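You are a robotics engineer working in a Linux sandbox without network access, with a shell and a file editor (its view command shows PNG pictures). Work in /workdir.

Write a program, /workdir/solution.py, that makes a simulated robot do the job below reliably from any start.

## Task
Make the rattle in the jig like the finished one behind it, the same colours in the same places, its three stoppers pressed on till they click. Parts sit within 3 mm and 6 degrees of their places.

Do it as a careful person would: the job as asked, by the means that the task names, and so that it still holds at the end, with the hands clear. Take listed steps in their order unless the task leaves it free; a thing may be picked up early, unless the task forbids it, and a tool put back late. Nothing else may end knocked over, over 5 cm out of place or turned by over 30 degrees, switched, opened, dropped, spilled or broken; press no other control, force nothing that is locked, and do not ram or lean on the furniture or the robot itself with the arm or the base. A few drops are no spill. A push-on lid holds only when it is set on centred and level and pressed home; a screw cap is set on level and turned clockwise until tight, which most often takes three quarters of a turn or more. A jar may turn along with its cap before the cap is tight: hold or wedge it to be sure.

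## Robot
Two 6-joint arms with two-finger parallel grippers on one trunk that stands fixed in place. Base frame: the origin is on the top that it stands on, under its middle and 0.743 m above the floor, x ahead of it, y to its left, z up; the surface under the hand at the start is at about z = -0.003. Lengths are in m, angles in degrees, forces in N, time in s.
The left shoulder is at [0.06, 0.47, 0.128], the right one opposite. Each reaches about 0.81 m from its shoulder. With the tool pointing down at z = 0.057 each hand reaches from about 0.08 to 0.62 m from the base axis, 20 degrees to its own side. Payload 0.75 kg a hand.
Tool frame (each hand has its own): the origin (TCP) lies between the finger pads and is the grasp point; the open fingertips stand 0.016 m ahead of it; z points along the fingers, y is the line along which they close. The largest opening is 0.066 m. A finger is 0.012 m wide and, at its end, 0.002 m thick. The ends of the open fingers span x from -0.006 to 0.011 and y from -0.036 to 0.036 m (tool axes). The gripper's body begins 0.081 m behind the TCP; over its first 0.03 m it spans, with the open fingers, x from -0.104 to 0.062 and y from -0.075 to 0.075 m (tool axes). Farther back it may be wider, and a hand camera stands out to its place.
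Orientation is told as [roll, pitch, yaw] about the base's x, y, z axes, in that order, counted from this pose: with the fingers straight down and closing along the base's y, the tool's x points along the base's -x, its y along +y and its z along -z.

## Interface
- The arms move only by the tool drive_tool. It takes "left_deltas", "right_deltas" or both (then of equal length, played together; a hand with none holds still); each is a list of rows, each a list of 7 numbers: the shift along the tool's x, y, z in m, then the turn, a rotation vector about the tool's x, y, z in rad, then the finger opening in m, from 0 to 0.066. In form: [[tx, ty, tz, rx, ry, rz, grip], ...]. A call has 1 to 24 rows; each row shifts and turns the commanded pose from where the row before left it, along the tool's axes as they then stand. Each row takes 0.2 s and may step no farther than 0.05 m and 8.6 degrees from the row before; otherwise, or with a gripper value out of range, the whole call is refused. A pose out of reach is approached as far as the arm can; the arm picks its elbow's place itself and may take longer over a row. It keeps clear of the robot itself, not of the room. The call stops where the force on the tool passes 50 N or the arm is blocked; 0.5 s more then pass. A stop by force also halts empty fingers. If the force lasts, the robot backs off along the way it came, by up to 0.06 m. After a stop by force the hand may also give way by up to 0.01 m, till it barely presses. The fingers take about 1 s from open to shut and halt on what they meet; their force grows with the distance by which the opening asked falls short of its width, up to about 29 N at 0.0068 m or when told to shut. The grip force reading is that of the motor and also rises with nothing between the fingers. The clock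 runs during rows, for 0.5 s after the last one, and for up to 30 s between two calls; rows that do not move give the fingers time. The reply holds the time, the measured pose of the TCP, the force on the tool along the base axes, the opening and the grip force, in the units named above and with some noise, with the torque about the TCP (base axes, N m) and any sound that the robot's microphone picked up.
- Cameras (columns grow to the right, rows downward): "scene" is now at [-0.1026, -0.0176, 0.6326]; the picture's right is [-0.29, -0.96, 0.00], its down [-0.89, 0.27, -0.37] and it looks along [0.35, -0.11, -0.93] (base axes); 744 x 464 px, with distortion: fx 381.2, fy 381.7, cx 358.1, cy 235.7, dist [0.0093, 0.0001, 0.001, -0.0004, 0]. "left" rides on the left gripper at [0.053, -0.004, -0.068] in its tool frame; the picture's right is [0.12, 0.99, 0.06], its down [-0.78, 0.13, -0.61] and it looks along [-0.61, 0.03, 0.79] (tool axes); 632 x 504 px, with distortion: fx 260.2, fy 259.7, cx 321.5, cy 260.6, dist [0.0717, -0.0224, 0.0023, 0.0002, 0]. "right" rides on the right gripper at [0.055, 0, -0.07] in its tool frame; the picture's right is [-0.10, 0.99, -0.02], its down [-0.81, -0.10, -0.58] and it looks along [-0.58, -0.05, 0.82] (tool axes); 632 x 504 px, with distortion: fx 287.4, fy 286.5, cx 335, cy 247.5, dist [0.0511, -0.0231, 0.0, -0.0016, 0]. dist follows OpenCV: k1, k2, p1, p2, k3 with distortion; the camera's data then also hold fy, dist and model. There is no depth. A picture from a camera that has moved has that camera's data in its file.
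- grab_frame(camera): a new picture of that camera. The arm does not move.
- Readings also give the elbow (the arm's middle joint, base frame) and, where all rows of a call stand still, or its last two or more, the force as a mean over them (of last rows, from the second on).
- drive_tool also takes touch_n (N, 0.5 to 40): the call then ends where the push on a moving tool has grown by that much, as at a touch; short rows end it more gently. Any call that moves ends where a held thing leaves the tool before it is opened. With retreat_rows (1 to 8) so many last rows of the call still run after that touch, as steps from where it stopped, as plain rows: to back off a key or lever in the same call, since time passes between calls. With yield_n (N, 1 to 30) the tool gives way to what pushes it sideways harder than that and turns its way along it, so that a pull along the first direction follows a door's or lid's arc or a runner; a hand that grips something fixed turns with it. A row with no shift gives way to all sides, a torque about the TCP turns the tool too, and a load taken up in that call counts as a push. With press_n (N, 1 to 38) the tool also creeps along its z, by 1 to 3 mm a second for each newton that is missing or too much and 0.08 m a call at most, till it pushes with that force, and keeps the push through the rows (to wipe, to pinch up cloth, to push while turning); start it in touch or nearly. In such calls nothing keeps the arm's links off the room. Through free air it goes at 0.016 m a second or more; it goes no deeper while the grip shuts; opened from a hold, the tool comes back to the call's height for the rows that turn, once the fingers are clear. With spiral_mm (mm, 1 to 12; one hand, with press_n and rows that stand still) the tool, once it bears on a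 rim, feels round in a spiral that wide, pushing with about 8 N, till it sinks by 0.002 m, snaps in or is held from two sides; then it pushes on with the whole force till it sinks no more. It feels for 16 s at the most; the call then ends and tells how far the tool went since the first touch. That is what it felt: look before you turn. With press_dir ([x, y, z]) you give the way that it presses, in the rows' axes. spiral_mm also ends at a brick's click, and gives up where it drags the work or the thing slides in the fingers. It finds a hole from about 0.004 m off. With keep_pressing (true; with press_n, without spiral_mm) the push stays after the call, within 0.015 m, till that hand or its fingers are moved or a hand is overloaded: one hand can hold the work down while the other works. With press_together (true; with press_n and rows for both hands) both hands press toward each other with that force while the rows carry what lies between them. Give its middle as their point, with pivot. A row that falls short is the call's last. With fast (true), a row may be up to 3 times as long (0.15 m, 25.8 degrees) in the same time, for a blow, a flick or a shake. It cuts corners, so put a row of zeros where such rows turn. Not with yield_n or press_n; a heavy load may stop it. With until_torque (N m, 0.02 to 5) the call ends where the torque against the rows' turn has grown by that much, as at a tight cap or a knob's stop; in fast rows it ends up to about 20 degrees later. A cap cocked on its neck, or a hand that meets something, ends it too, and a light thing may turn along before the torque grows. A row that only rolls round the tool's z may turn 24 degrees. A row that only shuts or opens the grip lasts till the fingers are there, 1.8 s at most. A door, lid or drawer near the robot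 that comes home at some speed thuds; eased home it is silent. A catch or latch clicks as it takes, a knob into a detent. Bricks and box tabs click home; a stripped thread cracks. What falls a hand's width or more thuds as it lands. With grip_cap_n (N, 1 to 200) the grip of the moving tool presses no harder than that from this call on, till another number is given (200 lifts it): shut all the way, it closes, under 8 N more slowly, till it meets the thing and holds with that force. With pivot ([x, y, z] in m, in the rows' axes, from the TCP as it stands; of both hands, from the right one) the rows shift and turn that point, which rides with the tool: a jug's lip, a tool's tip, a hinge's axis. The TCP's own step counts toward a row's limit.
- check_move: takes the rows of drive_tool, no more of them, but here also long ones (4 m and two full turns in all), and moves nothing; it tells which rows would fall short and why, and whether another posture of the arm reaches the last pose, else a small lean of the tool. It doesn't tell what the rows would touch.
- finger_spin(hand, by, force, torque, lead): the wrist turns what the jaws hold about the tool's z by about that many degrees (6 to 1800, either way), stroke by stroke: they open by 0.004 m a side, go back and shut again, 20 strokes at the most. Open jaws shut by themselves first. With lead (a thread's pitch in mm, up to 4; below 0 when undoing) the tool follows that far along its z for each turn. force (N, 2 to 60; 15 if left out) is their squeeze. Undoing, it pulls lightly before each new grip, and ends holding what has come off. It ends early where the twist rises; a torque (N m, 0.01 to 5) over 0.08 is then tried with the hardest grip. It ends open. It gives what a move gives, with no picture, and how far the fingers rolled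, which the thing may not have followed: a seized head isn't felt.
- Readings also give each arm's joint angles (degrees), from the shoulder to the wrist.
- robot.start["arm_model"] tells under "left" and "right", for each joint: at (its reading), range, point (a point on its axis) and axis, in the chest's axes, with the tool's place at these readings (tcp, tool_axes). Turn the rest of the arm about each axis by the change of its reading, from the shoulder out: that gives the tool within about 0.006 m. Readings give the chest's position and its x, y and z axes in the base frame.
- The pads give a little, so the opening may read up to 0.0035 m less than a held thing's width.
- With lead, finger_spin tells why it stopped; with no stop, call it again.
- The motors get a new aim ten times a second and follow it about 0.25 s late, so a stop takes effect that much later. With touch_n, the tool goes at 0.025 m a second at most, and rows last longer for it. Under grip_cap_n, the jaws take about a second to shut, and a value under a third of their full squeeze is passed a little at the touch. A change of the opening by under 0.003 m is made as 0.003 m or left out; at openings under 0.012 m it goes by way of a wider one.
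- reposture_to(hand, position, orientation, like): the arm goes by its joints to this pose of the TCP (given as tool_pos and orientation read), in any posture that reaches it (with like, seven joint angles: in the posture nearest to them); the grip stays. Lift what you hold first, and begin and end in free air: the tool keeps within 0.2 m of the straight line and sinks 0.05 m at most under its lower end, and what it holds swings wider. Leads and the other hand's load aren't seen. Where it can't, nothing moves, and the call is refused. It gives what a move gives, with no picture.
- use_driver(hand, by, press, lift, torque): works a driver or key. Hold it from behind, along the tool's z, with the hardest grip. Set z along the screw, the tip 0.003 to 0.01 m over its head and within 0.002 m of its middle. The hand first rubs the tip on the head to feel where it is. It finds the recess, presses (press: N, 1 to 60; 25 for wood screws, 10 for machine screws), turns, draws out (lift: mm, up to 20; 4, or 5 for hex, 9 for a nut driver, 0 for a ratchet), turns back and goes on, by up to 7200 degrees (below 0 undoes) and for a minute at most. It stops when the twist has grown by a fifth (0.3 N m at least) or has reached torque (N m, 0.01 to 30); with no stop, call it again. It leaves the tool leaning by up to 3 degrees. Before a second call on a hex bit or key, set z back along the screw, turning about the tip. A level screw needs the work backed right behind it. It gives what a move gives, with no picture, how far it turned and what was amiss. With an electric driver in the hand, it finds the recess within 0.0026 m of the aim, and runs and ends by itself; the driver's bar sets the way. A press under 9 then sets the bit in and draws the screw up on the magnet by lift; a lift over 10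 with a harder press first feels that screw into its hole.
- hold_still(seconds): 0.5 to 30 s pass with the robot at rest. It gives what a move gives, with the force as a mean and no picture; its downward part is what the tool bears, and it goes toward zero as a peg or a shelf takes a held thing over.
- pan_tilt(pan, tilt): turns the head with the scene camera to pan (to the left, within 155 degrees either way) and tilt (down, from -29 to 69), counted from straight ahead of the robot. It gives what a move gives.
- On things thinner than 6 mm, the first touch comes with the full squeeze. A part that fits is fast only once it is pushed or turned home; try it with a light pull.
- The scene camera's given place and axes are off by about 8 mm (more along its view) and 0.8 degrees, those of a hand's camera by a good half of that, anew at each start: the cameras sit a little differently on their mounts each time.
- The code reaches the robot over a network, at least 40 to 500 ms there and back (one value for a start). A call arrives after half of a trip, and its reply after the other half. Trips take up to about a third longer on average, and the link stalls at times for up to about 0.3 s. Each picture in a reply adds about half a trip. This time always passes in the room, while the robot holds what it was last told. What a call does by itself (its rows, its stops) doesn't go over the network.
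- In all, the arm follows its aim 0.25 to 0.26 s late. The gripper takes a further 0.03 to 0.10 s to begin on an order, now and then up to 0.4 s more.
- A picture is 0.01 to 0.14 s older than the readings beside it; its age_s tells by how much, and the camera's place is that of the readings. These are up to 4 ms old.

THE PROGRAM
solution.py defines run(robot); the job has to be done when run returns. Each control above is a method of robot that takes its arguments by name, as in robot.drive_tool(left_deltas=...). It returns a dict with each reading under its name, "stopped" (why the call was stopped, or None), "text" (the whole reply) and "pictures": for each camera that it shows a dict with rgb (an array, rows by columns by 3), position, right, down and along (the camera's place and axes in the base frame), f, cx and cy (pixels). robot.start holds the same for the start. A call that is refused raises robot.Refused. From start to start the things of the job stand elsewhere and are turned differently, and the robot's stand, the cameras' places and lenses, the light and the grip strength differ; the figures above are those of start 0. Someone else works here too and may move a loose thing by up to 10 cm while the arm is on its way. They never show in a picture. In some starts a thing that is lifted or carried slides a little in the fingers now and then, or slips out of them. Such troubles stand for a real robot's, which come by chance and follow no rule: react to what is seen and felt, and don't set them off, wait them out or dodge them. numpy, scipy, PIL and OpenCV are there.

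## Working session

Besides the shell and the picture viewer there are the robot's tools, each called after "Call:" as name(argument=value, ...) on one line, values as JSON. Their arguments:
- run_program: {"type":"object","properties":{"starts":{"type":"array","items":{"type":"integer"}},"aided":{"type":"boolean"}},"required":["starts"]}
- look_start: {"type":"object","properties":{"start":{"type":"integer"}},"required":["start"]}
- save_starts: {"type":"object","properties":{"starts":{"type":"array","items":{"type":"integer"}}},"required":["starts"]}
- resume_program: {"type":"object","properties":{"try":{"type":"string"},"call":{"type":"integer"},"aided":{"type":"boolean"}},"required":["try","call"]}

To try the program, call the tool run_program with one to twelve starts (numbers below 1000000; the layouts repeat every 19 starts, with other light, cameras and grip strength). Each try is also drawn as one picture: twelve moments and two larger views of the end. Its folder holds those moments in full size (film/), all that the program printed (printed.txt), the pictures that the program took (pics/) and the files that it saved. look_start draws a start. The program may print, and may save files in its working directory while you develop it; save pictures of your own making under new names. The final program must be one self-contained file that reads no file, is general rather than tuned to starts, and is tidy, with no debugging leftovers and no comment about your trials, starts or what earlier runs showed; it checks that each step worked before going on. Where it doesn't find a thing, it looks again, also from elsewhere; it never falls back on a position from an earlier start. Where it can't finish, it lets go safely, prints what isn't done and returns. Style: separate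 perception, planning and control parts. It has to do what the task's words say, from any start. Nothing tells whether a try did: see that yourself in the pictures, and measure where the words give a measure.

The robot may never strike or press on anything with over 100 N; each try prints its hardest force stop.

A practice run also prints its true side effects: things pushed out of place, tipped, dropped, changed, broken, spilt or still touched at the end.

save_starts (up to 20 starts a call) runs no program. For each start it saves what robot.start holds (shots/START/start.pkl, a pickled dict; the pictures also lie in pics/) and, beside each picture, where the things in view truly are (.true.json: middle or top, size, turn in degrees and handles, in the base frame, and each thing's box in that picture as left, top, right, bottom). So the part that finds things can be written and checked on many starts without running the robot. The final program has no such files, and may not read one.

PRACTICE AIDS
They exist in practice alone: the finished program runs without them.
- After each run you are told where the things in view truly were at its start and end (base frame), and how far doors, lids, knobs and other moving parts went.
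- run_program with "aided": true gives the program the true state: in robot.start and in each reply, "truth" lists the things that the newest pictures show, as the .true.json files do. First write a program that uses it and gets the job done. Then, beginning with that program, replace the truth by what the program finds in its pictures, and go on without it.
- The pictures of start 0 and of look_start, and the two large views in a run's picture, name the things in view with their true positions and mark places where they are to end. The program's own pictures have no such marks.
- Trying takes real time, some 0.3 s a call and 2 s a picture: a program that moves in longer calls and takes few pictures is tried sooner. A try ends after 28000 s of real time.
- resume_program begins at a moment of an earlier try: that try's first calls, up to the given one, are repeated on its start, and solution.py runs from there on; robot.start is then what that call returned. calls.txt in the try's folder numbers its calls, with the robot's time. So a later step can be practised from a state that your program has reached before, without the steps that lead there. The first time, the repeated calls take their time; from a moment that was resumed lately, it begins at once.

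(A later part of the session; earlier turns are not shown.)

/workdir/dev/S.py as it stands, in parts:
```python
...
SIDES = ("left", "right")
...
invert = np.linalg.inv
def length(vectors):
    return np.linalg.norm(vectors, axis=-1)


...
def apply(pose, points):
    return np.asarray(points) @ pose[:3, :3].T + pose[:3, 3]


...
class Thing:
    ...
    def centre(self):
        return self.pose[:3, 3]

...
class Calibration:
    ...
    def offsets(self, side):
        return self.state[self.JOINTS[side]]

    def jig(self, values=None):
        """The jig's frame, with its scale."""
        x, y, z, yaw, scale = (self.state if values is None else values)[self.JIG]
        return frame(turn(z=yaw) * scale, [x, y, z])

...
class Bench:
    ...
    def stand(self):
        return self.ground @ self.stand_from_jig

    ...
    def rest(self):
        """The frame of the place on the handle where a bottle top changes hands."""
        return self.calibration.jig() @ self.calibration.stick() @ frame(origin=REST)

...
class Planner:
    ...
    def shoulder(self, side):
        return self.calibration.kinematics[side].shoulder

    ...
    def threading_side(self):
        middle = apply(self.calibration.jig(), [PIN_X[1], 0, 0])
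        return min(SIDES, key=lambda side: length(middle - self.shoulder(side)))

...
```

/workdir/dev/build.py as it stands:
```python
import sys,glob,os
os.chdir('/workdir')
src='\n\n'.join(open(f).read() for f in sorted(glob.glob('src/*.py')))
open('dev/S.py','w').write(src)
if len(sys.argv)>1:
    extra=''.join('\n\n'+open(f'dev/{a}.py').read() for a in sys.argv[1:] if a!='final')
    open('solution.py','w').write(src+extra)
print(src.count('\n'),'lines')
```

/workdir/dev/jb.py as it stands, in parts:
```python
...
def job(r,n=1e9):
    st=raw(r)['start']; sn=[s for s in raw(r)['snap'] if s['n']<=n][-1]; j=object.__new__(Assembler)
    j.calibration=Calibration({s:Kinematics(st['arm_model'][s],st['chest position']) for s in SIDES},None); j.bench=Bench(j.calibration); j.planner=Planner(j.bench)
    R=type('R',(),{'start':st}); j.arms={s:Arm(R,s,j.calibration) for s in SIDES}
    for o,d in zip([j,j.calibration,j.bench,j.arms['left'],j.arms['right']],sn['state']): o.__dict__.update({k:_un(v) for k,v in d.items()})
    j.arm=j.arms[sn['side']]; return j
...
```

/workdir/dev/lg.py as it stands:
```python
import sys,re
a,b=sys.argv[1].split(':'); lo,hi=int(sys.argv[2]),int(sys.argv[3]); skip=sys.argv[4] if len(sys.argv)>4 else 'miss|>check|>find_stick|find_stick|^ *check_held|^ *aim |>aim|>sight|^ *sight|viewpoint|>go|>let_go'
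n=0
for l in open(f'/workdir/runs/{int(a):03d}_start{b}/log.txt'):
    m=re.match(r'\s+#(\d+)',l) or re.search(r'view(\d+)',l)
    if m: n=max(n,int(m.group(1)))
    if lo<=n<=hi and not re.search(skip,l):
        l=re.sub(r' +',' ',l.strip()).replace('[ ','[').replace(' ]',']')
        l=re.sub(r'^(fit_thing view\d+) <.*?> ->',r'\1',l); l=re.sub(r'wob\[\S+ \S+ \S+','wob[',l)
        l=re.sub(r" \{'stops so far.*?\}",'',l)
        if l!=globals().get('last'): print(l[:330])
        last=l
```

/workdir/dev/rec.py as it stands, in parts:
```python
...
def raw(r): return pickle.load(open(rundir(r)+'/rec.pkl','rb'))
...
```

```bash
cd /workdir && cat src/60_job.py
```

```text
# ======================================================================================
# The job
# ======================================================================================

SQUEEZES = {CAP: (6, 12), BEAD: (20,), STOPPER: (20,)}  # newtons, in stages
LIGHT_GRIP = 3
PINCH = (200, 4)  # hard, to shut against the table's friction, then light, lest the cone be squeezed out


class GiveUp(Exception):
    """The job cannot be finished."""


class Assembler:
    def __init__(self, robot):
        start = robot.start
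        kinematics = {side: Kinematics(start["arm_model"][side], start["chest position"]) for side in SIDES}
        brackets = {side: invert(read_pose(start, side)) @ View(side, start["pictures"][side]).nominal
                    for side in SIDES}
        self.robot = robot
        self.calibration = Calibration(kinematics, brackets)
        self.bench = Bench(self.calibration)
        self.planner = Planner(self.bench)
        self.arms = {side: Arm(robot, side, self.calibration) for side in SIDES}
        self.parked = set()
        self.arm = self.arms["right"]
        self.held = None  # the part in the working hand, in the tool's frame
        self.passed = None  # a part that has just been laid on the handle
        self.unchecked = False  # whether a part has been at a pin since that pin was last looked at
        self.setbacks = 0
        self.pattern = None

    @property
    def variation(self):
        """An angle that changes with each setback, so that a step is not tried the same way again."""
        return (0, 35, -35, 70, -70)[self.setbacks % 5] * DEG

    @property
    def standard(self):
        """How much of the jig's outline a first fit must meet; less after a setback, for the light may be poor."""
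        return 0.6 - 0.05 * self.setbacks

    # ---- moving about

    def go(self, poses, width=None):
        """Take the working arm to the first of these poses to which there is a clear path."""
        arm = self.arm
        width = arm.width if width is None else width
        for pose in itertools.islice(poses, 6):
            path = self.planner.route(arm.side, arm.pose, pose, max(width, arm.opening))
            if path is not None:
                self.parked.discard(arm.side)
                arm.width = min(width, MAX_OPENING)
                arm.follow(path)
                return pose
        raise NoWay(f"the {arm.side} arm has no clear way")

    def park(self, *sides):
        for side in sorted(set(sides) - self.parked):
            self.arm = self.arms[side]
            self.go(self.planner.parkings(side))
            self.parked.add(side)

    def work_with(self, side):
        self.park(*set(SIDES) - {side})
        self.arm = self.arms[side]
        return self.arm

    def hand_view(self, point, yaw, height, behind, aside=0.0):
        """A view of a point by the working hand, or None if the hand cannot get there."""
        try:
            self.go(self.planner.viewpoints(self.arm.side, point, yaw, height, behind, aside), MAX_OPENING)
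        except NoWay:
            return None
        return self.arm.look()

    def head_view(self, pan=0.0, tilt=60.0):
        self.robot.pan_tilt(pan=pan, tilt=tilt)
        view = View("scene", self.robot.grab_frame(camera="scene")["pictures"]["scene"])
        self.calibration.place(view)
        return view

    # ---- getting ready

    def find_jig_and_stand(self):
        for side, arm in self.arms.items():
            raised = shifted(arm.pose, UP * np.clip(0.22 - arm.pose[2, 3], 0, 0.02))
            drawn_in = self.planner.drawn_in(side, self.planner.bearing(side, raised[:3, 3]))
            arm.follow(self.planner.swing(side, raised, drawn_in, 0)[1:])
        for pan, tilt in HEAD_POSES:
            view = self.head_view(pan, tilt)
            if self.calibration.find_jig(view, self.standard) and self.bench.find_stand(view):
                return True
        self.setbacks += 1
        return False

    def calibrate(self, side):
        """Show a hand's camera the jig from several sides."""
        self.work_with(side)
        calibration = self.calibration
        near, far = (0.09, 0.0) if side == self.planner.threading_side() else (-0.09, -0.03)
        views, fitted, before = [], 0, (calibration.state, calibration.covariance)
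        for x, swerve, height in ((near, 0, 0.22), (far, 60, 0.18), (near, 120, 0.18),
                                  (near, -60, 0.18), (far, -100, 0.18), (far, 30, 0.25),
                                  (near, -30, 0.25), (near, 90, 0.2), (far, 0, 0.18)):
            point = apply(calibration.jig(), [x, 0, PADDLE_TOP])
            yaw = self.planner.bearing(side, point) + swerve * DEG + self.variation
            view = self.hand_view(point, yaw, height, height / 4)
            if view is not None:
                views.append(view)
                fitted += calibration.track_jig(view, self.standard, first=fitted == 0) is not None
            if fitted >= 5:
                break
        if fitted >= 4 and calibration.learn_from_fingers(views):
            return True
        calibration.state, calibration.covariance = before
        self.setbacks += 1
        return False

    def read_pattern(self):
        """Read the finished rattle's colours till two views agree."""
        self.work_with(self.planner.threading_side())
        readings = []
        for swerve, behind in ((0, 0.18), (12, 0.18), (-12, 0.18), (0, 0.22), (25, 0.22), (-25, 0.22), (0, 0.26)):
            stand = self.bench.stand
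            point = apply(stand @ ON_STAND, [PIN_X[1], 0, SEATS[1]])
            view = self.hand_view(point, heading(stand[:, 1]) + swerve * DEG, 0.55 * behind, behind)
            self.pattern = self.bench.read_pattern(view) if view and self.bench.find_stand(view) else None
            if self.pattern and self.pattern in readings:
                return True
            readings.append(self.pattern)
        return False

    def survey(self, pan=0.0, tilt=60.0):
        """Look over the whole table with the head camera; tells whether parts may lie on it."""
        self.park(*SIDES)
        view = self.head_view(pan, tilt)
        self.calibration.learn_from_jig(view)
        self.bench.find_boards(view)
        self.bench.spot_parts(view)
        return bool(self.bench.parts)

    # ---- finding a part

    def inspect(self, point, height=0.135):
        """Look at a place from two sides; gives the parts that are seen there."""
        self.work_with(self.planner.side_for(point))
        yaw = self.planner.bearing(self.arm.side, point) + self.variation
        views = [self.hand_view(point, yaw, height, height / 5, aside) for aside in (-0.03, 0.03)]
        return self.bench.examine(views, point) if all(views) else []

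    def follow_leads(self, colour):
        """Visit the places where the map has a part of this colour; gives the first that is there, or None."""
        for _ in range(8):
            leads = [part for part in self.bench.parts if part.colour == colour]
            if not leads:
                break
            lead = max(leads, key=lambda part: part.score)
            for part in sorted(self.inspect(lead.centre), key=lambda part: length(part.centre - lead.centre)):
                if (part.colour == colour and length(part.centre - lead.centre) < 0.03
                        and self.planner.side_for(part.centre, self.arm.side) == self.arm.side):
                    return part
            lead.score -= 0.4
            self.bench.parts = [part for part in self.bench.parts if part is not lead] + [lead] * int(lead.score > 3)
            self.setbacks += 1
        return None

    def find(self, colour):
        """A loose part of this colour, with the hand that is to take it at work."""
        if self.passed is not None:
            part, self.passed = self.passed, None
            self.work_with(self.planner.threading_side())
            return part
        searches = [functools.partial(self.survey, *angles) for angles in HEAD_POSES]
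        searches += [functools.partial(self.inspect, point, 0.18) for point in self.planner.sweep(SHAPES[colour])]
        for search in searches:
            part = self.follow_leads(colour)
            if part is not None:
                part.score = JUST_HANDLED
                return part
            self.bench.missing = colour
            search()
        raise GiveUp(f"no {colour} {SHAPES[colour].name} was found")

    # ---- handling a part

    def sight(self, part, search):
        """The part as the working hand sees it now."""
        view = self.arm.look()
        if self.planner.on_rest(part.centre):
            self.calibration.learn_from_jig(view.without([part.points], 10))
        part = refit(view, part, np.radians([2, 2, 8]), 1.2 * MM, search)
        if part is None:
            raise Mishap("the part is no longer where it was")
        return part

    def approach(self, part):
        """Bring the open fingers over a part; gives the grasp that they are set for."""
        for rough in (False, True):
            for grasp in self.planner.grasps(self.arm.side, part, facing(self.arm.pose) + self.variation, rough)[:16:2]:
                try:
                    self.go([backed_off(grasp.pose, 22 * MM)], grasp.opening)
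                    return grasp
                except NoWay:
                    continue
        raise Mishap("there is no room for the fingers")

    def straddle(self, part, grasp):
        """Lower the open fingers around a part, evenly on both sides; gives the part as last seen."""
        arm, planner = self.arm, self.planner

        def pose_for(seen):
            return shifted(grasp.pose, planner.grip_point(seen) - planner.grip_point(part))

        near = self.sight(part, 8 * MM)
        arm.settle(backed_off(pose_for(near), 15 * MM), 1 * MM, 3 * MM)
        arm.glide(shifted(pose_for(near), -UP * 6 * MM * grasp.pinch), 4 * MM)
        for _ in range(4):
            near = self.sight(near, 4 * MM)
            miss = apply(invert(arm.pose) @ pose_for(near), PAD) - PAD
            if grasp.pinch or (abs(miss) < np.array([1.5, 0.7 if part.shape is CAP else 1.2, 1.5]) * MM).all():
                break
            arm.settle(pose_for(near), 0.7 * MM, 1.3 * MM)
        return near

    def pick(self, part):
        arm = self.arm
        grasp = self.approach(part)
        near = self.straddle(part, grasp)
        for squeeze in PINCH if grasp.pinch else SQUEEZES[part.shape]:
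            arm.set_width(2 * part.radius - 7 * MM, squeeze)
            if abs(arm.opening - 2 * part.radius) > (5 if grasp.pinch or grasp.rough else 2.7) * MM:
                raise Mishap("the fingers have not closed squarely on the part")
        held = near.seen_in(invert(arm.pose))
        held.pose[1, 3] = 0
        if held.shape is BEAD and held.axis[2] > 0:
            held.pose = held.pose @ frame(turn(y=np.pi))
        self.held = held
        self.bench.parts.remove(part)
        arm.rise(0.04 if grasp.pinch else 0.03)
        self.check_held()

    def check_held(self):
        """See how the held part sits in the fingers; gives the view with that part hidden."""
        view = self.arm.look()
        part = refit(view, self.held.seen_in(view.tool), 4 * DEG, 0.7 * MM, 6 * MM)
        if part is None or not self.arm.gripping:
            raise Mishap("the part does not sit in the fingers")
        self.held = part.seen_in(invert(view.tool))
        return view.without([part.points])

    def let_go(self):
        self.arm.set_width(2 * self.held.radius + 12 * MM)
        self.held = None
        self.arm.rise(0.025)

    def lay(self, poses, drag=0.0):
        """Lay the held part down with the hand in one of these poses.

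        With a drag, the hand comes down on a slant, from so far ahead to so far behind. A bottle top
        that is lightly held on its edge then catches on the table and swings top side up.
        """
        arm, held = self.arm, self.held
        low = shifted(self.go(shifted(pose, UP * 0.02) for pose in poses), -UP * 0.02)
        ahead = drag * unit(held.seen_in(low).axis * [1, 1, 0])
        arm.settle(shifted(low, ahead + UP * (8 * MM + drag / 3)), 1.5 * MM + drag / 8, 3 * MM)
        if drag:
            arm.set_width(arm.width, LIGHT_GRIP)
        arm.glide(shifted(low, -ahead), 4 * MM)
        arm.settle(shifted(low, -ahead), 2.5 * MM + drag / 4, 1.5 * MM)
        dropped = shifted(arm.pose @ held.pose, UP * (low - arm.pose)[2, 3])
        self.bench.parts.append(Thing(held.colour, dropped, JUST_HANDLED, np.eye(3) * (3 * MM) ** 2))
        self.let_go()

    def set_down(self):
        """Leave the held part upright for the threading hand: a bottle top on the handle, else on the table."""
        planner, side, held, rest = self.planner, self.arm.side, self.held, self.bench.rest
        taken = any(part.score > SEEN_TWICE and planner.on_rest(part.centre) for part in self.bench.parts)
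        if held.shape is CAP and held.axis[2] < -np.cos(40 * DEG) and not taken:
            along = rest[:3, 0] * np.sign(rest[:3, 0] @ (rest[:3, 3] - planner.shoulder(side)))
            self.lay(planner.carries(side, held, rest[:3, 3], heading(along), 20 * DEG))
            self.passed = self.bench.parts[-1]
        elif held.shape is CAP and held.axis[2] > 0.3:
            self.lay(planner.on_edge(side, held), DRAG)
        else:
            self.lay(planner.on_table(side, held))

    def recover(self):
        """After a mishap: empty the hand and raise it. A part that it has lost is sought under it first."""
        arm, held = self.arm, self.held
        if held is not None and arm.gripping:
            arm.rise()
            self.set_down()
            return
        self.held = None
        under_hand = [*apply(arm.pose, PAD)[:2], self.calibration.table + 10 * MM]
        arm.set_width(arm.width + 18 * MM * arm.closed)
        arm.rise()
        if held is not None:
            self.survey()
            self.bench.missing = held.colour
            self.bench.parts.append(Thing(held.colour, frame(origin=under_hand), JUST_HANDLED))

    # ---- at the jig

    def find_stick(self, view):
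        stick = self.calibration.track_jig(view)
        if stick is None:
            raise Mishap("the jig is not in view")
        return stick

    def aim(self, pin):
        """The tool's pose in which the mouth of the held part's hole meets the pin's tip, by a new view."""
        tip = apply(self.find_stick(self.check_held()), [PIN_X[pin], 0, PIN_TOP])
        mouth = self.held.centre + self.held.axis * self.held.half * (1 if self.held.shape is CAP else -1)
        return frame(self.arm.pose[:3, :3], tip) @ frame(origin=-mouth)

    def thread(self, pin):
        """Bring the held part over a pin and down on it."""
        arm, jig = self.arm, self.calibration.jig()
        point = apply(jig, [PIN_X[pin], 8 * MM, PIN_TOP]) + UP * 0.018
        self.go(self.planner.carries(arm.side, self.held, point, heading(jig[:, 1]), 4 * DEG))
        goal = self.aim(pin)
        arm.clicked, self.unchecked = False, True
        for _ in range(4):
            arm.glide(shifted(goal, UP * 11 * MM))
            arm.settle(shifted(goal, UP * 3 * MM), 1.5 * MM, 1.5 * MM)
            goal = self.aim(pin)
            arm.settle(shifted(goal, UP * 3 * MM), 0.6 * MM, 2 * MM)
            arm.glide(shifted(goal, -UP * 10 * MM), 2 * MM)
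            goal = goal if arm.clicked else self.aim(pin)
            miss = (goal - arm.pose)[:3, 3]
            if arm.clicked or (miss[2] > 4.5 * MM and length(miss[:2]) < 4.5 * MM):
                self.let_go()
                return
            arm.rise(max(miss[2], 0) + 3 * MM)
        raise Mishap("the part does not go on the pin")

    def seated(self, colour, pin, needed):
        """Whether a part of this colour shows so much of its outline in the next place on a pin."""
        arm = self.work_with(self.planner.threading_side())
        jig, place = self.calibration.jig(), seat(pin, self.calibration.filled[pin])
        point = (jig @ place)[:3, 3]
        others = (self.hand_view(point, heading(jig[:, 1]) + swerve, 0.13, 0.04) for swerve in (0.4, -0.4))
        for view in filter(None, itertools.chain([arm.look()], others)):
            stick = self.calibration.track_jig(view) if length(view.pose[:3, 3] - point) < 0.22 else None
            if stick is not None:
                part = refit(view, Thing(colour, stick @ place), 3 * DEG, [0.7 * MM, 0.7 * MM, 4 * MM], 5 * MM)
                if (part and part.score > needed and length(part.centre - (stick @ place)[:3, 3]) < 5 * MM
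                        and not (part.shape is BEAD and mere_ring(view, part))):
                    return True
        return False

    def mount(self, colour, pin):
        """Take a part one stage on, to the threading hand or onto the pin; tells whether it is seated."""
        doubtful = self.unchecked
        if not doubtful:
            self.pick(self.find(colour))
            if self.arm.side != self.planner.threading_side() or self.held.axis[2] > -np.cos(26 * DEG):
                self.set_down()
                return False
            self.thread(pin)
        seated, self.unchecked = self.seated(colour, pin, 0.7 if doubtful else 0.5), False
        self.calibration.filled[pin] += seated
        return seated

    def press_home(self, pin):
        """Press the stopper on a pin with both fingertips; tells whether it has clicked."""
        arm = self.arm
        if not arm.clicked:
            arm.set_width(4.5 * MM)
            top = apply(self.find_stick(arm.look()) @ seat(pin, 3), UP * (STOPPER.half + 1.5 * MM))
            poses = [hand_pose(top, facing(arm.pose), own=TIP), frame(arm.pose[:3, :3], top) @ frame(origin=-TIP)]
            pose = poses[0] if self.planner.reaches(arm.side, poses[0], 0.03) else poses[1]
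            arm.settle(shifted(pose, UP * 4 * MM), 0.8 * MM, 2 * MM)
            arm.glide(shifted(pose, -UP * 3 * MM), 2 * MM)
            arm.press()
            arm.rise(0.02)
        return arm.clicked

    # ---- the whole job

    def insist(self, failure, step, *arguments, times=3):
        """Repeat a step till it tells that it has worked, and put the hand in order after each mishap."""
        self.setbacks, upset = 0, False
        for _ in range(times):
            try:
                if upset:
                    self.recover()
                upset = False
                if step(*arguments):
                    return
            except Mishap:
                self.setbacks, upset = self.setbacks + 1, True
        raise GiveUp(failure)

    def assemble(self):
        self.insist("the jig and the finished rattle were not found", self.find_jig_and_stand)
        for side in sorted(SIDES, key=lambda side: side != self.planner.threading_side()):
            self.insist(f"the {side} hand's camera could not be calibrated", self.calibrate, side)
        self.insist("the finished rattle's colours could not be read", self.read_pattern)
        self.insist("the table could not be looked over", self.survey)
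        for layer, pin in itertools.product(range(4), range(3)):
            colour, self.bench.missing = self.pattern[pin][layer], None
            failure = f"the {colour} {LAYERS[layer].name} did not get onto pin {pin + 1}"
            self.insist(failure, self.mount, colour, pin, times=20)
            if LAYERS[layer] is STOPPER:
                self.insist(f"the stopper on pin {pin + 1} did not click", self.press_home, pin, times=6)

    def withdraw(self):
        """Leave both hands empty and clear of the work."""
        if self.held is not None or self.arm.closed:
            self.recover()
        self.park(*SIDES)
        return True


def run(robot):
    job = Assembler(robot)
    for stage in (job.assemble, functools.partial(job.insist, "the hands could not be drawn back", job.withdraw)):
        try:
            stage()
        except (GiveUp, robot.Refused) as failure:
            print(f"Not done: {failure}. The three pins hold {job.calibration.filled} of their 4 parts each.")
```

```bash
cd /workdir && cat src/40_planning.py src/50_control.py
```

```text
# ======================================================================================
# Planning
# ======================================================================================

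TIP = (TIP_FRONT + TIP_BACK) / 2
PAD = TIP - 4.5 * MM * UP  # where the middle of a held part lies in the tool's frame
FINGER_POINTS = np.array([[x, y, 16 - up] for up in (0, 3, 6, 9, 13, 18, 24, 32, 42)
                          for x in np.linspace(-3 - 0.16 * up, 8 + 0.27 * up, 4) for y in (0, 2 + 0.27 * up)]) * MM
PALM_POINTS = np.vstack([[[x, y, -81] for x in np.linspace(-104, 62, 7) for y in np.linspace(-75, 75, 7)],
                         corners(np.array([[35, -30, -130], [80, 30, -66]])),
                         circle(60, -150, 8), circle(60, -220, 8)]) * MM
DRAG = 0.025  # half the stroke that turns a bottle top over
HEAD_POSES = ((0.0, 60.0), (-30.0, 66.0), (30.0, 66.0), (0.0, 50.0))  # pan and tilt in degrees
SWERVES = np.radians(sorted(np.arange(-180, 180, 7.5), key=abs))
PITCHES = np.radians([0, -8, 8, -15, 15, -22, 22, -28, 28, -34, 34, -40, 40, 45])


def hand_pose(point, yaw, pitch=0.0, own=PAD):
    """The tool facing along yaw, its fingers swung forward by pitch, with its own point at a point."""
    rotation = turn(z=yaw) @ turn(y=-pitch) @ FINGERS_DOWN
    return frame(rotation, point - rotation @ own)


def backed_off(pose, rise):
    """The tool drawn back along its fingers till it is so much higher."""
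    return shifted(pose, pose[:3, 2] * rise / pose[2, 2])


def facing(pose):
    return heading(pose[:, 1]) - 90 * DEG


def level_distances(points, obstacles):
    """The distance of each point from each obstacle as seen from above; negative inside."""
    x, y, yaw, half_x, half_y, rounding, _ = obstacles.T
    offset = (points[:, :1] - x + 1j * (points[:, 1:2] - y)) * np.exp(-1j * yaw)
    along, across = abs(offset.real) - half_x, abs(offset.imag) - half_y
    return np.hypot(np.maximum(along, 0), np.maximum(across, 0)) + np.minimum(np.maximum(along, across), 0) - rounding


@dataclass
class Grasp:
    pose: np.ndarray
    opening: float
    cost: float
    pinch: bool  # the fingertips cannot get under the rim of a bottle top
    rough: bool  # it only serves to get the part out of a tight place


class Planner:
    """Chooses poses and paths that the arms can reach and that keep clear of the things."""

    def __init__(self, bench):
        self.bench, self.calibration = bench, bench.calibration

    def shoulder(self, side):
        return self.calibration.kinematics[side].shoulder

    def bearing(self, side, point):
        return heading(point - self.shoulder(side))

    def outward(self, side, point, angle):
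        """The rotation that swings the fingers away from the shoulder."""
        return turn(*angle * np.cross(turn(z=self.bearing(side, point))[:, 0], UP))

    def reaches(self, side, pose, rise=0.0):
        kinematics, offsets = self.calibration.kinematics[side], self.calibration.offsets(side)
        wrist = apply(pose, -kinematics.links[2] * UP)
        return (length((wrist - kinematics.shoulder)[:2]) > 0.13
                and abs(wrap(facing(pose) - self.bearing(side, wrist))) < 155 * DEG
                and all(kinematics.slack(kinematics.inverse(shifted(pose, UP * up)) - offsets) > 0
                        for up in {0.0, rise}))

    def gaps(self, pose, opening, obstacles):
        """The room around each point of the hand, less a margin that grows away from the fingertips."""
        finger = np.vstack([FINGER_POINTS, KNUCKLE]) + [0, opening / 2, 0]
        own = np.vstack([finger, finger * [1, -1, 1], PALM_POINTS])
        points = apply(pose, own)
        room = np.maximum(level_distances(points, obstacles), points[:, 2:] - obstacles[:, 6]).min(1)
        return np.minimum(room, points[:, 2] - self.calibration.table) - 0.08 * (TIP_Z - own[:, 2])

    def free(self, side, pose):
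        return self.reaches(side, pose, 0.02) and self.gaps(pose, MAX_OPENING, self.bench.obstacles()).min() > 15 * MM

    def swing(self, side, start, goal, tuck):
        """A path around the shoulder, drawn in by tuck half way."""
        shoulder = self.shoulder(side) * [1, 1, 0]
        ends, leans = [], []
        for pose in (start, goal):
            radius, bearing = length((pose[:3, 3] - shoulder)[:2]), self.bearing(side, pose[:3, 3])
            ends.append([radius, pose[2, 3], bearing, bearing + wrap(facing(pose) - bearing)])
            leans.append(frame(turn(z=-facing(pose)) @ pose[:3, :3]))
        steps = abs(np.subtract(*ends)) / [0.035, 0.035, 4 * DEG, 7.5 * DEG]
        path = []
        for share in np.linspace(0, 1, int(steps.max() + tuck / 0.03) + 3):
            radius, height, bearing, yaw = np.average(ends, 0, [1 - share, share])
            point = shoulder + turn(z=bearing) @ [radius - tuck * np.sin(np.pi * share), 0, height]
            path.append(frame(turn(z=yaw) @ blend(*leans, share)[:3, :3], point))
        return path

    def hop(self, side, start, goal, opening):
        """The lowest clear path that rises, swings across and comes down on the goal, or None."""
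        obstacles = self.bench.obstacles()

        def clear(pose):
            return self.reaches(side, pose) and all(
                self.gaps(shifted(pose, -20 * MM * UP), width, obstacles).min() > 0
                and self.gaps(pose, width, obstacles)[:len(FINGER_POINTS)].min() > 20 * MM for width in (0.0, opening))

        for height, tuck in itertools.product(self.calibration.table + np.arange(0.06, 0.27, 0.015), (0, 0.06, 0.14)):
            first, last = (shifted(pose, UP * max(height - pose[2, 3], 0)) for pose in (start, goal))
            path = self.swing(side, first, last, tuck)
            if all(clear(pose) for pose in path[:0:-1]):
                return path + [goal]
        return None

    def drawn_in(self, side, bearing, radius=0.2):
        return hand_pose(self.shoulder(side) + turn(z=bearing) @ [radius, 0, 0.1], bearing)

    def route(self, side, start, goal, opening):
        """A clear path, if need be by way of poses near the shoulder, or None."""
        hubs = [self.drawn_in(side, self.bearing(side, pose[:3, 3])) for pose in (start, goal)]
        for stops in ([], hubs[:1], hubs[1:], hubs):
            legs = [self.hop(side, *ends, opening) for ends in zip([start, *stops], [*stops, goal])]
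            if all(legs):
                return sum(legs, [])
        return None

    def parkings(self, side):
        inward = -np.sign(self.shoulder(side)[1])
        poses = (self.drawn_in(side, inward * bearing) for bearing in np.radians([0, 15, -15, 30, -30, 45, 60, 75, 90]))
        return (pose for pose in poses if self.free(side, pose))

    def viewpoints(self, side, point, yaw, height, behind, aside):
        """Poses with the camera so high over a point, and so far behind and beside it, facing about along yaw."""
        camera = self.calibration.brackets[side][:3, 3]
        choices = itertools.product(np.arange(-180, 180, 15) * DEG, np.arange(-16, 50, 8) * DEG, (0, 0.03, 0.07))
        for swerve, lean, rise in sorted(choices, key=lambda c: abs(c[0]) + 3 * abs(c[1]) + 20 * c[2]):
            leaning = self.outward(side, point, lean) @ turn(z=yaw + swerve)
            sight, rotation = leaning @ [behind, aside, -height - rise], leaning @ FINGERS_DOWN
            pose = frame(rotation, point + sight * (height + rise) / min(sight[2], -0.01) - rotation @ camera)
            if self.free(side, pose):
                yield pose

    def threading_side(self):
        middle = apply(self.calibration.jig(), [PIN_X[1], 0, 0])
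        return min(SIDES, key=lambda side: length(middle - self.shoulder(side)))

    def on_rest(self, point):
        return (abs(apply(invert(self.bench.rest), point) - 3 * MM * UP) < [0.02, 0.012, 0.008]).all()

    def side_for(self, point, now=None):
        """The arm that takes a part at a point: the threading one if it reaches it."""
        side = self.threading_side()
        reach = {name: length((point - self.shoulder(name))[:2]) - 0.02 * (name == now) for name in SIDES}
        near = reach[side] < (0.58 if now in (None, side) else 0.55)
        return side if near or self.on_rest(point) else min(reach, key=reach.get)

    def grip_point(self, part):
        """A part's middle; on the handle the fingers must close about the handle's middle."""
        if not self.on_rest(part.centre):
            return part.centre
        return apply(self.bench.rest, apply(invert(self.bench.rest), part.centre) * [1, 0, 1])

    def grasps(self, side, part, yaw_now, rough):
        """The ways to take a part, the best first: across its axis and top toward the palm, unless rough."""
        point, obstacles, grasps = self.grip_point(part), self.bench.obstacles(part), []
        bearing, sunk = self.bearing(side, point), max(self.calibration.table - part.points[:, 2].min(), 0)
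        depths = [(min(4.5 * MM, 0.56 * part.half), False)]
        if part.shape is CAP and part.axis[2] > 0:
            depths = [(6.5 * MM, False), (part.half, True)]
        if rough:  # what seems to overlap the part must in truth be a little farther off
            overlaps = part.radius - level_distances(part.centre[None], obstacles)[0]
            obstacles[:, 5] -= np.clip(overlaps, 0, 8 * MM) * (obstacles[:, 6] > part.centre[2])
            depths = depths if part.shape is CAP else [(3 * MM, False), (-1 * MM, False)]
        ahead = heading(part.axis) if abs(part.axis[2]) < 0.98 else heading(self.bench.rest[:, 0])
        for yaw, pitch, (depth, pinch) in itertools.product(ahead + SWERVES, PITCHES, depths):
            pose = hand_pose(point, yaw, pitch, TIP - depth * UP)
            _, across, along = part.axis @ pose[:3, :3]
            if (abs(across) > 0.1 and not rough) or not self.reaches(side, pose, 0.06):
                continue
            tilt = np.arccos(np.clip(abs(along) if part.shape is BEAD else -along, -1, 1))
            askew = np.sin(2 * np.arcsin(min(abs(across), 1)))
            awkward = 6 * askew - depth / MM if rough else 8 * tilt + tilt ** 4
            tested = shifted(pose, UP * (0 if depth > 6 * MM else 3 * MM + sunk))
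            shut = self.gaps(tested, 2 * part.radius, obstacles)
            for slack in (14 * MM, 8 * MM):
                gaps = np.minimum(shut, self.gaps(tested, 2 * part.radius + slack, obstacles))
                cost = (np.exp(-gaps / (2.5 * MM)).sum() / 3 - 60 * slack + awkward + 100 * pinch
                        + 0.1 * abs(wrap(yaw - bearing)) + 0.3 * abs(wrap(yaw - yaw_now)))
                opening = 2 * (part.radius + length(point - part.centre)) + slack
                grasps += [Grasp(pose, opening, cost, pinch, rough)] * int(gaps.min() > 0)
        return sorted(grasps, key=lambda grasp: grasp.cost)

    def carries(self, side, held, point, yaw, lean, room=0.0):
        """Tool poses that hold a part with its foot at a point, facing about along yaw.

        The part is as upright as the hand's reach and the things around allow, and leans by no more
        than is given; one that is held by its ends stays as it is. The hand keeps so much room on all sides.
        """
        righting = turn_vector(turn_between(FINGERS_DOWN @ held.axis, UP)) * (abs(held.axis[1]) < 0.5)
        obstacles = self.bench.obstacles() + [0, 0, 0, 0, 0, room, 0]
        for angle, swerve in sorted(itertools.product(np.linspace(0, lean, int(lean / (3.5 * DEG)) + 2), SWERVES),
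                                    key=lambda choice: 15 * choice[0] + 3 * choice[0] ** 4 + abs(choice[1])):
            eased = turn(*unit(righting) * max(length(righting) - angle, 0))
            for rotation in (turn(z=yaw + swerve) @ eased,
                             self.outward(side, point, min(angle, 30 * DEG)) @ turn(z=yaw + swerve) @ turn(*righting)):
                pose = frame(rotation @ FINGERS_DOWN, point) @ frame(origin=-held.centre)
                pose = shifted(pose, UP * max(point[2] - apply(pose, held.points)[:, 2].min(),
                                              self.calibration.table - apply(pose, BLADE)[:, 2].min()))
                if self.reaches(side, pose, 0.025) and all(
                        self.gaps(shifted(pose, UP * 2 * MM), 2 * held.radius + slack, obstacles).min() > 0
                        for slack in (0, 12 * MM)):
                    yield pose
                    break

    def sweep(self, shape):
        """Places to look at all over the table, those near where such parts are kept first."""
        points = plane_grid(0.52, 0.26, 0.13, 14 * MM).reshape(-1, 3)
        return apply(self.bench.ground, points[np.argsort(length(points - [-0.3 if shape is CAP else 0.3, 0, 0]))])

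    def free_spots(self, side):
        """A few bare places on the table within easy reach of this arm and of the threading one, the best first."""
        points = (plane_grid(0.3, 0.6, 0.02) + [0.25, 0, self.calibration.table]).reshape(-1, 3)
        obstacles = self.bench.obstacles()
        room = level_distances(points, obstacles)
        reach = np.max([length((points - self.shoulder(name))[:, :2]) for name in (side, self.threading_side())], 0)
        away = length(points - self.bench.ground[:3, 3])
        merit = np.minimum(room - np.clip(obstacles[:, 6], 0, 0.08), 0.07).min(1) - 0.1 * abs(reach - 0.38) - 0.1 * away
        usable = (room.min(1) > 0.03) & (reach > 0.22) & (reach < 0.55) & (away < 0.35)
        return points[usable][np.argsort(-merit[usable])][:18:3]

    def on_table(self, side, held):
        """Tool poses that stand a part on a free spot."""
        for lean, spot in itertools.product((30 * DEG, 130 * DEG), self.free_spots(side)):
            yield from self.carries(side, held, spot, self.bearing(side, spot), lean)

    def on_edge(self, side, held):
        """Tool poses in which the edge of an upturned bottle top would reach well under a free spot."""
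        for spot in self.free_spots(side):
            yaw = self.bearing(side, spot) + 90 * DEG
            yield from self.carries(side, held, spot - 11 * MM * UP, yaw, 125 * DEG, DRAG)
# ======================================================================================
# Control
# ======================================================================================


class Mishap(Exception):
    """A step did not work out; it may be tried again."""


class NoWay(Mishap):
    """The arm cannot get to a place."""


def read_pose(reply, side):
    rotation = Rotation.from_euler("xyz", reply[f"{side}_orientation"], degrees=True).as_matrix()
    return frame(rotation @ FINGERS_DOWN, reply[f"{side}_tool_pos"])


class Arm:
    """Moves one hand to true poses, allowing for the joints' offsets and their friction."""

    PLAY = np.radians([0.12, 0.27, 0.32, 0.1, 0.14, 0.1])  # how far a moving joint trails its command
    PLAY_BY_REACH = np.radians([0, 1.55, 0, 0, 0, 0])
    STIFFNESS = np.array([100, 290, 250, 80, 50, 10])  # N m per radian
    HARDEST_PUSH = 43.0

    def __init__(self, robot, side, calibration):
        self.robot, self.side, self.calibration = robot, side, calibration
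        self.kinematics = calibration.kinematics[side]
        self.reply = robot.start
        self.command = read_pose(self.reply, side)
        self.width = min(self.opening, MAX_OPENING)
        self.lag = np.zeros(6)
        self.closed = self.clicked = False

    @property
    def opening(self):
        return self.reply[f"{self.side}_opening"]

    @property
    def gripping(self):
        return self.opening > self.width + 2 * MM

    @property
    def push(self):
        return self.reply[f"{self.side}_ft_force"][2]

    @property
    def joints(self):
        return self.kinematics.inverse(read_pose(self.reply, self.side))

    @property
    def pose(self):
        return self.kinematics.forward(self.joints + self.calibration.offsets(self.side))

    def drive(self, commands, **options):
        """Send commanded poses as rows, cut into steps that the robot accepts."""
        poses = [self.command]
        for command in commands:
            step = invert(poses[-1]) @ command
            count = int(max(length(step[:3, 3]) / 0.048, length(turn_vector(step[:3, :3])) / (8.4 * DEG))) + 1
            poses += [blend(poses[-1], command, (k + 1) / count) for k in range(count)]
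        steps = [invert(before) @ after for before, after in zip(poses, poses[1:])]
        rows = [np.r_[step[:3, 3], turn_vector(step[:3, :3]), self.width].tolist() for step in steps]
        self.command = poses[-1]
        for first in range(0, len(rows), 24):
            self.reply = self.robot.drive_tool(**{f"{self.side}_deltas": rows[first:first + 24]}, **options)
            self.clicked |= any(sound in str(self.reply.get("heard")) for sound in ("snap", "click"))
            trouble = self.reply["stopped"] or next((key for key in self.reply if "out of reach" in key), None)
            if trouble:
                self.command, self.lag = read_pose(self.reply, self.side), np.zeros(6)
                raise (Mishap if self.reply["stopped"] else NoWay)(trouble)

    def follow(self, path):
        """Pass through true poses; each joint's command leads it by its play."""
        joints = self.joints
        bias = np.clip(wrap(self.kinematics.inverse(self.command) - joints - self.lag), -4 * DEG, 4 * DEG)
        commands = []
        for pose in path:
            target = self.kinematics.inverse(pose) - self.calibration.offsets(self.side)
            play = self.PLAY + self.PLAY_BY_REACH * length((pose[:3, 3] - self.kinematics.shoulder)[:2])
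            self.lag = np.clip(self.lag + 8 * (target - joints), -play, play)
            commands.append(self.kinematics.forward(self.kinematics.confined(target + bias + self.lag)))
            joints = target
        self.drive(commands)

    def glide(self, goal, step=8 * MM):
        """Go straight to a pose in steps of the given length."""
        start = self.pose
        count = int(length((goal - start)[:3, 3]) / step) + 1
        self.follow([blend(start, goal, (k + 1) / count) for k in range(count)])

    def settle(self, goal, sideways=0.8 * MM, upward=1.0 * MM):
        """Correct the pose till the fingertips are where the goal has them; the wrist does the last bit."""
        for _ in range(8):
            pose = self.pose
            miss = apply(goal, PAD) - apply(pose, PAD)
            if miss[2] < 0 and self.push > 15:
                break
            if abs(miss[2]) > upward or length(miss[:2]) > max(3 * MM, sideways):
                self.follow([goal])
            elif length(miss[:2]) > sideways:
                wrist = apply(pose, -self.kinematics.links[2] * UP)
                lever = apply(pose, PAD) - wrist
                self.follow([frame(turn_between(lever, lever + miss * [1, 1, 0]), wrist) @ shifted(pose, -wrist)])
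            else:
                break

    def set_width(self, width, squeeze=200):
        """Move the fingers and wait till they are there or have met something."""
        self.closed = width < self.opening
        self.width = float(np.clip(width, 0, MAX_OPENING))
        for _ in range(6):
            before = self.opening
            self.drive([self.command] * 3, grip_cap_n=squeeze)
            if min(abs(self.opening - before), abs(self.opening - self.width)) < 1 * MM:
                break

    def rise(self, height=0.03):
        self.glide(shifted(self.pose, UP * height))

    def press(self):
        """Push straight down, ever harder, till there is a click or the push is as hard as it may be.

        Each joint is wound up by the torque that the push asks of it, so that the fingertips do not drag.
        """
        start, joints = self.kinematics.inverse(self.command), self.kinematics.inverse(self.pose)
        levers = np.array([(apply(self.pose, TIP) - apply(self.kinematics.forward(joints + step), TIP))[2] / 1e-5
                           for step in 1e-5 * np.eye(6)])
        for force in np.arange(4, 64, 4):
            if self.clicked or self.push > self.HARDEST_PUSH:
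                break
            self.drive([self.kinematics.forward(start + force * levers / self.STIFFNESS)])
        self.drive([blend(self.command, self.kinematics.forward(start), share) for share in (0.25, 0.5, 0.75, 1.0)])

    def look(self):
        """A new view of the hand's camera, with the fingers hidden."""
        view = View(self.side, self.robot.grab_frame(camera=self.side)["pictures"][self.side])
        view.opening = self.opening
        self.calibration.place(view)
        return view.without(finger_bodies(view))
```

```bash
cd /workdir && cat dev/jb.py dev/res.py | head -90; python3 dev/lg.py 37:233 110 135 | cut -c1-220 | head -70
```

```text
# job(RUN,n): Assembler restored from the last snapshot before call n; pview(job,RUN,n): placed view
from rec import *
import json
def _un(x):
    if isinstance(x,tuple) and len(x)==5 and isinstance(x[0],str) and x[0]=='THING': return Thing(*x[1:])
    return type(x)(map(_un,x)) if isinstance(x,(list,tuple)) else x
def job(r,n=1e9):
    st=raw(r)['start']; sn=[s for s in raw(r)['snap'] if s['n']<=n][-1]; j=object.__new__(Assembler)
    j.calibration=Calibration({s:Kinematics(st['arm_model'][s],st['chest position']) for s in SIDES},None); j.bench=Bench(j.calibration); j.planner=Planner(j.bench)
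    R=type('R',(),{'start':st}); j.arms={s:Arm(R,s,j.calibration) for s in SIDES}
    for o,d in zip([j,j.calibration,j.bench,j.arms['left'],j.arms['right']],sn['state']): o.__dict__.update({k:_un(v) for k,v in d.items()})
    j.arm=j.arms[sn['side']]; return j
def pview(j,r,n):
    f=picfile(r,n); d=json.load(open(f[:-3]+'json')); d['rgb']=cv2.imread(f)[...,::-1]; v=View(f[:-4].split('_')[-1],d); v.n=n; j.calibration.place(v)
    if v.name=='scene': return v
    v.opening=.066; return v.without(finger_bodies(v))
# build solution.py that resumes from a 'mount' snapshot: res.py RUN first_call [parts]
import sys,pickle,base64,subprocess,zlib
a,b=sys.argv[1].split(':'); n=int(sys.argv[2]); parts=int(sys.argv[3]) if len(sys.argv)>3 else 1
snap=next(s for s in pickle.load(open(f'/workdir/runs/{int(a):03d}_start{b}/rec.pkl','rb'))['snap'] if s['name']=='mount' and s['n']>=n)
subprocess.run(['python3','/workdir/dev/build.py','dbg'])
open('/workdir/solution.py','a').write(f'''
import base64, zlib
_S = pickle.loads(zlib.decompress(base64.b64decode({base64.b64encode(zlib.compress(pickle.dumps(snap)))!r})))
_ST = pickle.loads(zlib.decompress(base64.b64decode({base64.b64encode(zlib.compress(pickle.dumps(pickle.load(open(f'/workdir/runs/{int(a):03d}_start{b}/rec.pkl','rb'))['start'])))!r})))
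def _ainit(self, robot):
    kinematics = {{side: Kinematics(_ST["arm_model"][side], _ST["chest position"]) for side in SIDES}}
    self.robot = robot; self.calibration = Calibration(kinematics, None); self.bench = Bench(self.calibration); self.planner = Planner(self.bench)
    robot.start = _ST; self.arms = {{side: Arm(robot, side, self.calibration) for side in SIDES}}; _JOB.append(self); _restore(self, _S)
Assembler.__init__ = _ainit
def _assemble(self):
    todo = [(l, p) for l, p in itertools.product(range(4), range(3)) if self.calibration.filled[p] <= l][:{parts}]
    for layer, pin in todo:
        self.insist("part failed", self.mount, self.pattern[pin][layer], pin, times=8); self.bench.missing = None
        if LAYERS[layer] is STOPPER: self.insist("no click", self.press_home, pin, times=6)
Assembler.assemble = _assemble
''')
print('resume at call',snap['n'],snap['args'])
#110 t175 l n1 [331.7 237.6 42.2] [-2.6, -0.9, -36.2] F [2.0, -2.6, 4.7] w44.8>44.9/0.1
#111 t176 l n1 [332.4 237.2 42.2] [-2.9, -1.1, -36.2] F [-3.7, 1.5, 2.3] w44.8>44.9/0.2
#112 t177 l n1 [333.4 236.8 42.3] [-2.8, -1.4, -36.1] F [-0.7, 3.5, 2.9] w44.8>44.9/0.1
#113 t178 l n4 [333.7 232.6 31.] [-2.6, -1.9, -36.2] F [2.0, -0.3, 6.0] w44.8>44.9/0.0
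fit_thing view114 <green [331.4 244.6 20.] ax[0.6 -0.4 57.3] q0.97> 93/96 sw0.12 0.0s
#115 t179 l n1 [331.7 236.6 26.6] [-1.8, -0.8, -35.9] F [-4.2, 2.8, 1.6] w44.8>44.9/0.0
#116 t180 l n1 [334.6 235.3 29.2] [-2.1, -1.2, -35.6] F [-0.6, -0.8, -8.4] w44.8>44.9/0.1
#117 t181 l n1 [334.9 235.7 30.] [-2.3, -1.2, -35.7] F [0.0, -1.5, -8.3] w44.8>44.9/0.1
#118 t182 l n1 [333. 237.2 30.] [-2.3, -0.5, -35.8] F [1.6, -2.4, -7.0] w44.8>44.9/0.1
#119 t183 l n1 [333.6 236.1 30.3] [-2.4, -0.8, -35.7] F [7.9, -6.5, -4.9] w44.8>44.9/0.1
fit_thing view120 <green [331.4 244.8 20.1] ax[0.6 -0.3 57.3] q0.97> 93/96 sw0.09 0.0s
straddled green [0.7 0. -5.3] ax [-0.3 -0.1 -57.3]
#121 t186 l n3 [333.8 235.5 30.3] [-2.6, -1.0, -35.9] F [5.6, -4.4, 0.3] w23.8>29.9/6.2 {'grip_cap_n': 6}
#122 t187 l n3 [333.8 235.5 30.3] [-2.6, -1.0, -35.9] F [5.2, -4.3, 0.0] w23.8>29.9/6.7 {'grip_cap_n': 6}
#123 t188 l n3 [333.8 235.5 30.4] [-2.7, -1.0, -35.8] F [5.2, -4.8, 0.2] w23.8>29.7/12.5 {'grip_cap_n': 12}
#124 t190 l n4 [331.5 238. 57.8] [-2.6, -0.4, -35.9] F [0.3, 0.1, -9.6] w23.8>29.7/12.8
fit_thing view125 <green [329.7 247.2 47.8] ax[0.9 -0.4 57.3] q1.00> 77/77 sw0.13 0.0s
held <green [4. 0.1 10.3] ax[-0.2 -0.1 -57.3] q1.00>
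>set_down
>lay
!! go NoWay('the left arm has no clear way')
>recover
#126 t193 l n4 [330.9 238.5 88.5] [-2.6, -0.4, -35.8] F [0.3, -0.3, -8.1] w23.8>29.7/13.3
>set_down
>lay
!! go NoWay('the left arm has no clear way')
>recover
#127 t197 l n4 [331.9 237.8 117.3] [-2.6, -0.5, -35.9] F [1.6, -0.6, -8.7] w23.8>29.7/12.5
>set_down
>lay
!! go NoWay('the left arm has no clear way')
>recover
#128 t200 l n4 [331.1 238.2 148.3] [-2.6, -0.5, -36.2] F [1.5, 0.1, -7.7] w23.8>29.7/12.8
>set_down
>lay
!! go NoWay('the left arm has no clear way')
>recover
#129 t203 l n4 [330.6 238.6 177.4] [-3.0, -0.6, -36.9] F [1.5, -0.5, -7.6] w23.8>29.7/12.5
>set_down
>lay
!! go NoWay('the left arm has no clear way')
>recover
#130 t206 l n4 [329.6 239.3 207.1] [-3.0, -0.6, -36.9] F [1.9, 0.1, -6.9] w23.8>29.7/13.2
>set_down
>lay
!! go NoWay('the left arm has no clear way')
>recover
#131 t209 l n4 [330. 239.5 237.9] [-3.1, -0.4, -36.9] F [0.3, -1.7, -6.8] w23.8>29.7/12.8
>set_down
>lay
!! go NoWay('the left arm has no clear way')
>recover
#132 t212 l n4 [330.7 239.1 271.2] [-3.0, -0.9, -37.4] F [-8.6, 7.8, -7.7] w23.8>29.7/12.2
>set_down
>lay
!! go NoWay('the left arm has no clear way')
>recover
#133 t215 l n4 [331.3 238.8 298.7] [-3.0, -1.0, -37.6] F [-9.7, 7.6, -8.9] w23.8>29.7/12.7
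>set_down
>lay
!! go NoWay('the left arm has no clear way')
>recover
#134 t218 l n4 [330.4 239.9 329.5] [-3.0, -1.1, -38.0] F [-11.1, 7.4, -10.0] w23.8>29.7/12.4
>set_down
>lay
!! go NoWay('the left arm has no clear way')
>recover
#135 t221 l n4 [330. 240.2 360.3] [-2.9, -0.9, -38.3] F [-11.1, 8.4, -12.9] w23.8>29.7/12.2
>set_down
>lay
```

```bash
cd /workdir/dev && cat > t70.py <<'E'
from jb import *
r='37:233'
j=job(r,127)
print([ (s['name'],s['n']) for s in raw(r)['snap']][:12])
print('jig',j.calibration.jig().round(3), j.planner.threading_side())
print('stand',j.bench.stand.round(3))
for b in j.bench.boards: print('board',b.centre.round(3))
for p in j.bench.parts: print(p.colour,p.centre.round(3),round(p.score,2), apply(invert(j.bench.rest),p.centre).round(3))
print('rest',j.bench.rest[:3,3], [length((j.bench.rest[:3,3]-j.planner.shoulder(s))[:2]) for s in SIDES])
print(j.held)
print([np.degrees(j.calibration.offsets(s)).round(1) for s in SIDES])
E
python3 t70.py; python3 lg.py 37:233 60 100 | cut -c1-200 | grep -v "^#" | head -60
```

```text
[('mount', 37), ('find', 37), ('pick', 41), ('set_down', 55), ('mount', 70), ('find', 70), ('pick', 71), ('thread', 90), ('mount', 101), ('find', 101), ('pick', 106), ('set_down', 125)]
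jig [[ 0.02   0.999  0.     0.389]
 [-0.999  0.02   0.    -0.106]
 [ 0.     0.     0.999 -0.002]
 [ 0.     0.     0.     1.   ]] right
stand [[ 0.02   1.     0.     0.623]
 [-1.     0.02   0.    -0.101]
 [ 0.     0.     1.    -0.002]
 [ 0.     0.     0.     1.   ]]
board [ 0.305  0.181 -0.002]
board [ 0.275 -0.403  0.   ]
red [0.373 0.194 0.019] 3.0 [-0.235 -0.009 -0.001]
yellow [0.284 0.206 0.019] 2.98 [-0.25  -0.098 -0.001]
yellow [0.277 0.113 0.019] 1.97 [-0.158 -0.107 -0.001]
green [0.236 0.165 0.02 ] 1.96 [-0.21  -0.147 -0.001]
red [ 0.356 -0.47   0.014] 0.3 [ 0.428 -0.042 -0.006]
red [ 0.29  -0.382  0.014] 0.19 [ 0.339 -0.106 -0.006]
yellow [ 0.194 -0.354  0.014] 0.55 [ 0.308 -0.201 -0.006]
yellow [0.288 0.602 0.014] 0.23 [-0.646 -0.084 -0.006]
white [ 0.424 -0.546  0.014] 0.28 [ 0.506  0.024 -0.006]
white [0.17  0.434 0.014] 0.2 [-0.481 -0.206 -0.006]
black [ 0.514 -0.484  0.014] 0.57 [ 0.446  0.116 -0.006]
black [ 0.186 -0.34   0.014] 0.47 [ 0.294 -0.209 -0.006]
black [ 0.022 -0.356  0.014] 0.42 [ 0.306 -0.373 -0.006]
black [0.446 0.666 0.014] 0.28 [-0.707  0.075 -0.006]
blue [ 0.32  -0.33   0.014] 0.63 [ 0.287 -0.074 -0.006]
orange [ 0.256 -0.348  0.014] 0.37 [ 0.304 -0.139 -0.006]
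orange [ 0.39  -0.002  0.014] 0.11 [-0.039  0.003 -0.006]
rest [ 0.38753582 -0.04132036  0.02046739] [np.float64(0.6071457578085526), np.float64(0.5395662127108175)]
Thing(colour='green', pose=array([[-8.15330525e-01,  5.76995694e-01, -2.67067677e-03,
         4.00319362e-03],
       [ 5.77001318e-01,  8.15327426e-01, -2.38659049e-03,
         1.41665594e-04],
       [ 8.01347658e-04, -3.49086959e-03, -9.98840427e-01,
         1.02916284e-02],
       [ 0.00000000e+00,  0.00000000e+00,  0.00000000e+00,
         1.00000000e+00]]), score=np.float64(1.0), spread=array([[ 6.71636818e-08, -3.32164888e-09, -9.86882642e-08],
       [-3.32164888e-09,  3.74938931e-09,  5.03123377e-09],
       [-9.86882642e-08,  5.03123377e-09,  1.52973247e-07]]))
[array([-0.3,  0.1, -0.2,  2.7,  1.4, -1.8]), array([ 0.2, -0.2, -0.2,  0.8, -1. , -0.8])]
mount -> False 2.5s
>mount red 0
>find red
go -> [262.8 469.9 239.6]y0t[0. 0.] 0.0s
find -> <red [386.5 -42.4 27.1] ax[-3.5 5.4 56.9] q4.00> 0.0s
>pick <red [386.5 -42.4 27.1] ax[-3.5 5.4 56.9] q4.00>
>approach <red [386.5 -42.4 27.1] ax[-3.5 5.4 56.9] q4.00>
go -> [386.4 -35.3 58.1]y-269t[0.2 -8.] 0.0s
approach -> <grasp [386.4 -38.3 36.1]y-269t[0.2 -8.] w45 c4.6> 0.6s
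learn_from_jig view73 -> [388.9 -105.8 -0.3]y-89t[0. -0.] 145/161 wob[ 0.7 0. -0.1 0.6 0.2 0.] tab-0.1 s0.998 0.1s
fit_thing view73 <red [385.2 -42.7 24.] ax[-0.5 2.8 57.2] q1.00> 96/96 sw0.41 0.0s
learn_from_jig view77 -> [389.6 -105.8 -1.1]y-89t[0. -0.] 145/162 wob[ 0.7 0.2 -0.1 0.5 0.2 0.] tab-0.9 s1.000 0.1s
fit_thing view77 <red [386.2 -42.4 24.2] ax[0.3 1.4 57.3] q0.97> 93/96 sw0.39 0.0s
learn_from_jig view85 -> [389.9 -106.1 -1.5]y-89t[0.1 -0.] 143/162 wob[ 0.5 0. 0. 0.6 0.2 0.] tab-1.4 s1.000 0.1s
fit_thing view85 <red [386.7 -42.7 23.9] ax[0.5 1. 57.3] q0.98> 94/96 sw0.30 0.0s
straddled red [0.2 -0.2 -7.1] ax [6.8 -0.4 -56.9]
fit_thing view90 <red [386.2 -44.1 52.5] ax[0.1 0.6 57.3] q0.96> 72/75 sw0.27 0.0s
held <red [1.8 -0.2 8.] ax[7.5 0.3 -56.8] q0.96>
>thread 0
go -> [400.2 -84.6 90.8]y1t[-7.5 0.2] 0.0s
fit_thing view92 <red [396.9 -85.1 81.4] ax[0.3 -0.2 57.3] q0.96> 72/75 sw0.14 0.0s
held <red [1.9 -0.2 7.9] ax[7.3 0.3 -56.8] q0.96>
learn_from_jig view92 None -> [390. -107.2 -1.8]y-89t[0.1 0.1] 255/290 wob[ 0.3 0.5 -0.4 0.5 0.3 0.1] tab-1.4 s1.000 0.1s
aim-pose [-7.3 -1.3 -23.8]
fit_thing view96 <red [389.4 -86.1 61.9] ax[0.2 -0.4 57.3] q0.96> 72/75 sw0.21 0.0s
held <red [1.9 -0.2 7.9] ax[7.3 0.3 -56.8] q0.96>
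learn_from_jig view96 None -> [390.1 -106.8 -1.7]y-89t[-0. 0.] 221/233 wob[ 0.4 0.3 -0.2 0.4 0.2 0.1] tab-1.4 s1.000 0.1s
aim-pose [0.5 0. -3.9]
fit_thing view98 <red [389. -87.7 48.4] ax[0.4 -0.3 57.3] q0.96> 71/74 sw0.14 0.0s
held <red [1.9 -0.2 7.9] ax[7.3 0.2 -56.8] q0.96>
learn_from_jig view98 None -> [389.4 -107.1 -1.6]y-89t[0. -0.1] 190/197 wob[ 0.4 0.2 0. 0.8 -0.3 0.2] tab-1.6 s0.999 0.1s
aim-pose [0.1 1.6 10.1]
>seated red 0 0.5
```

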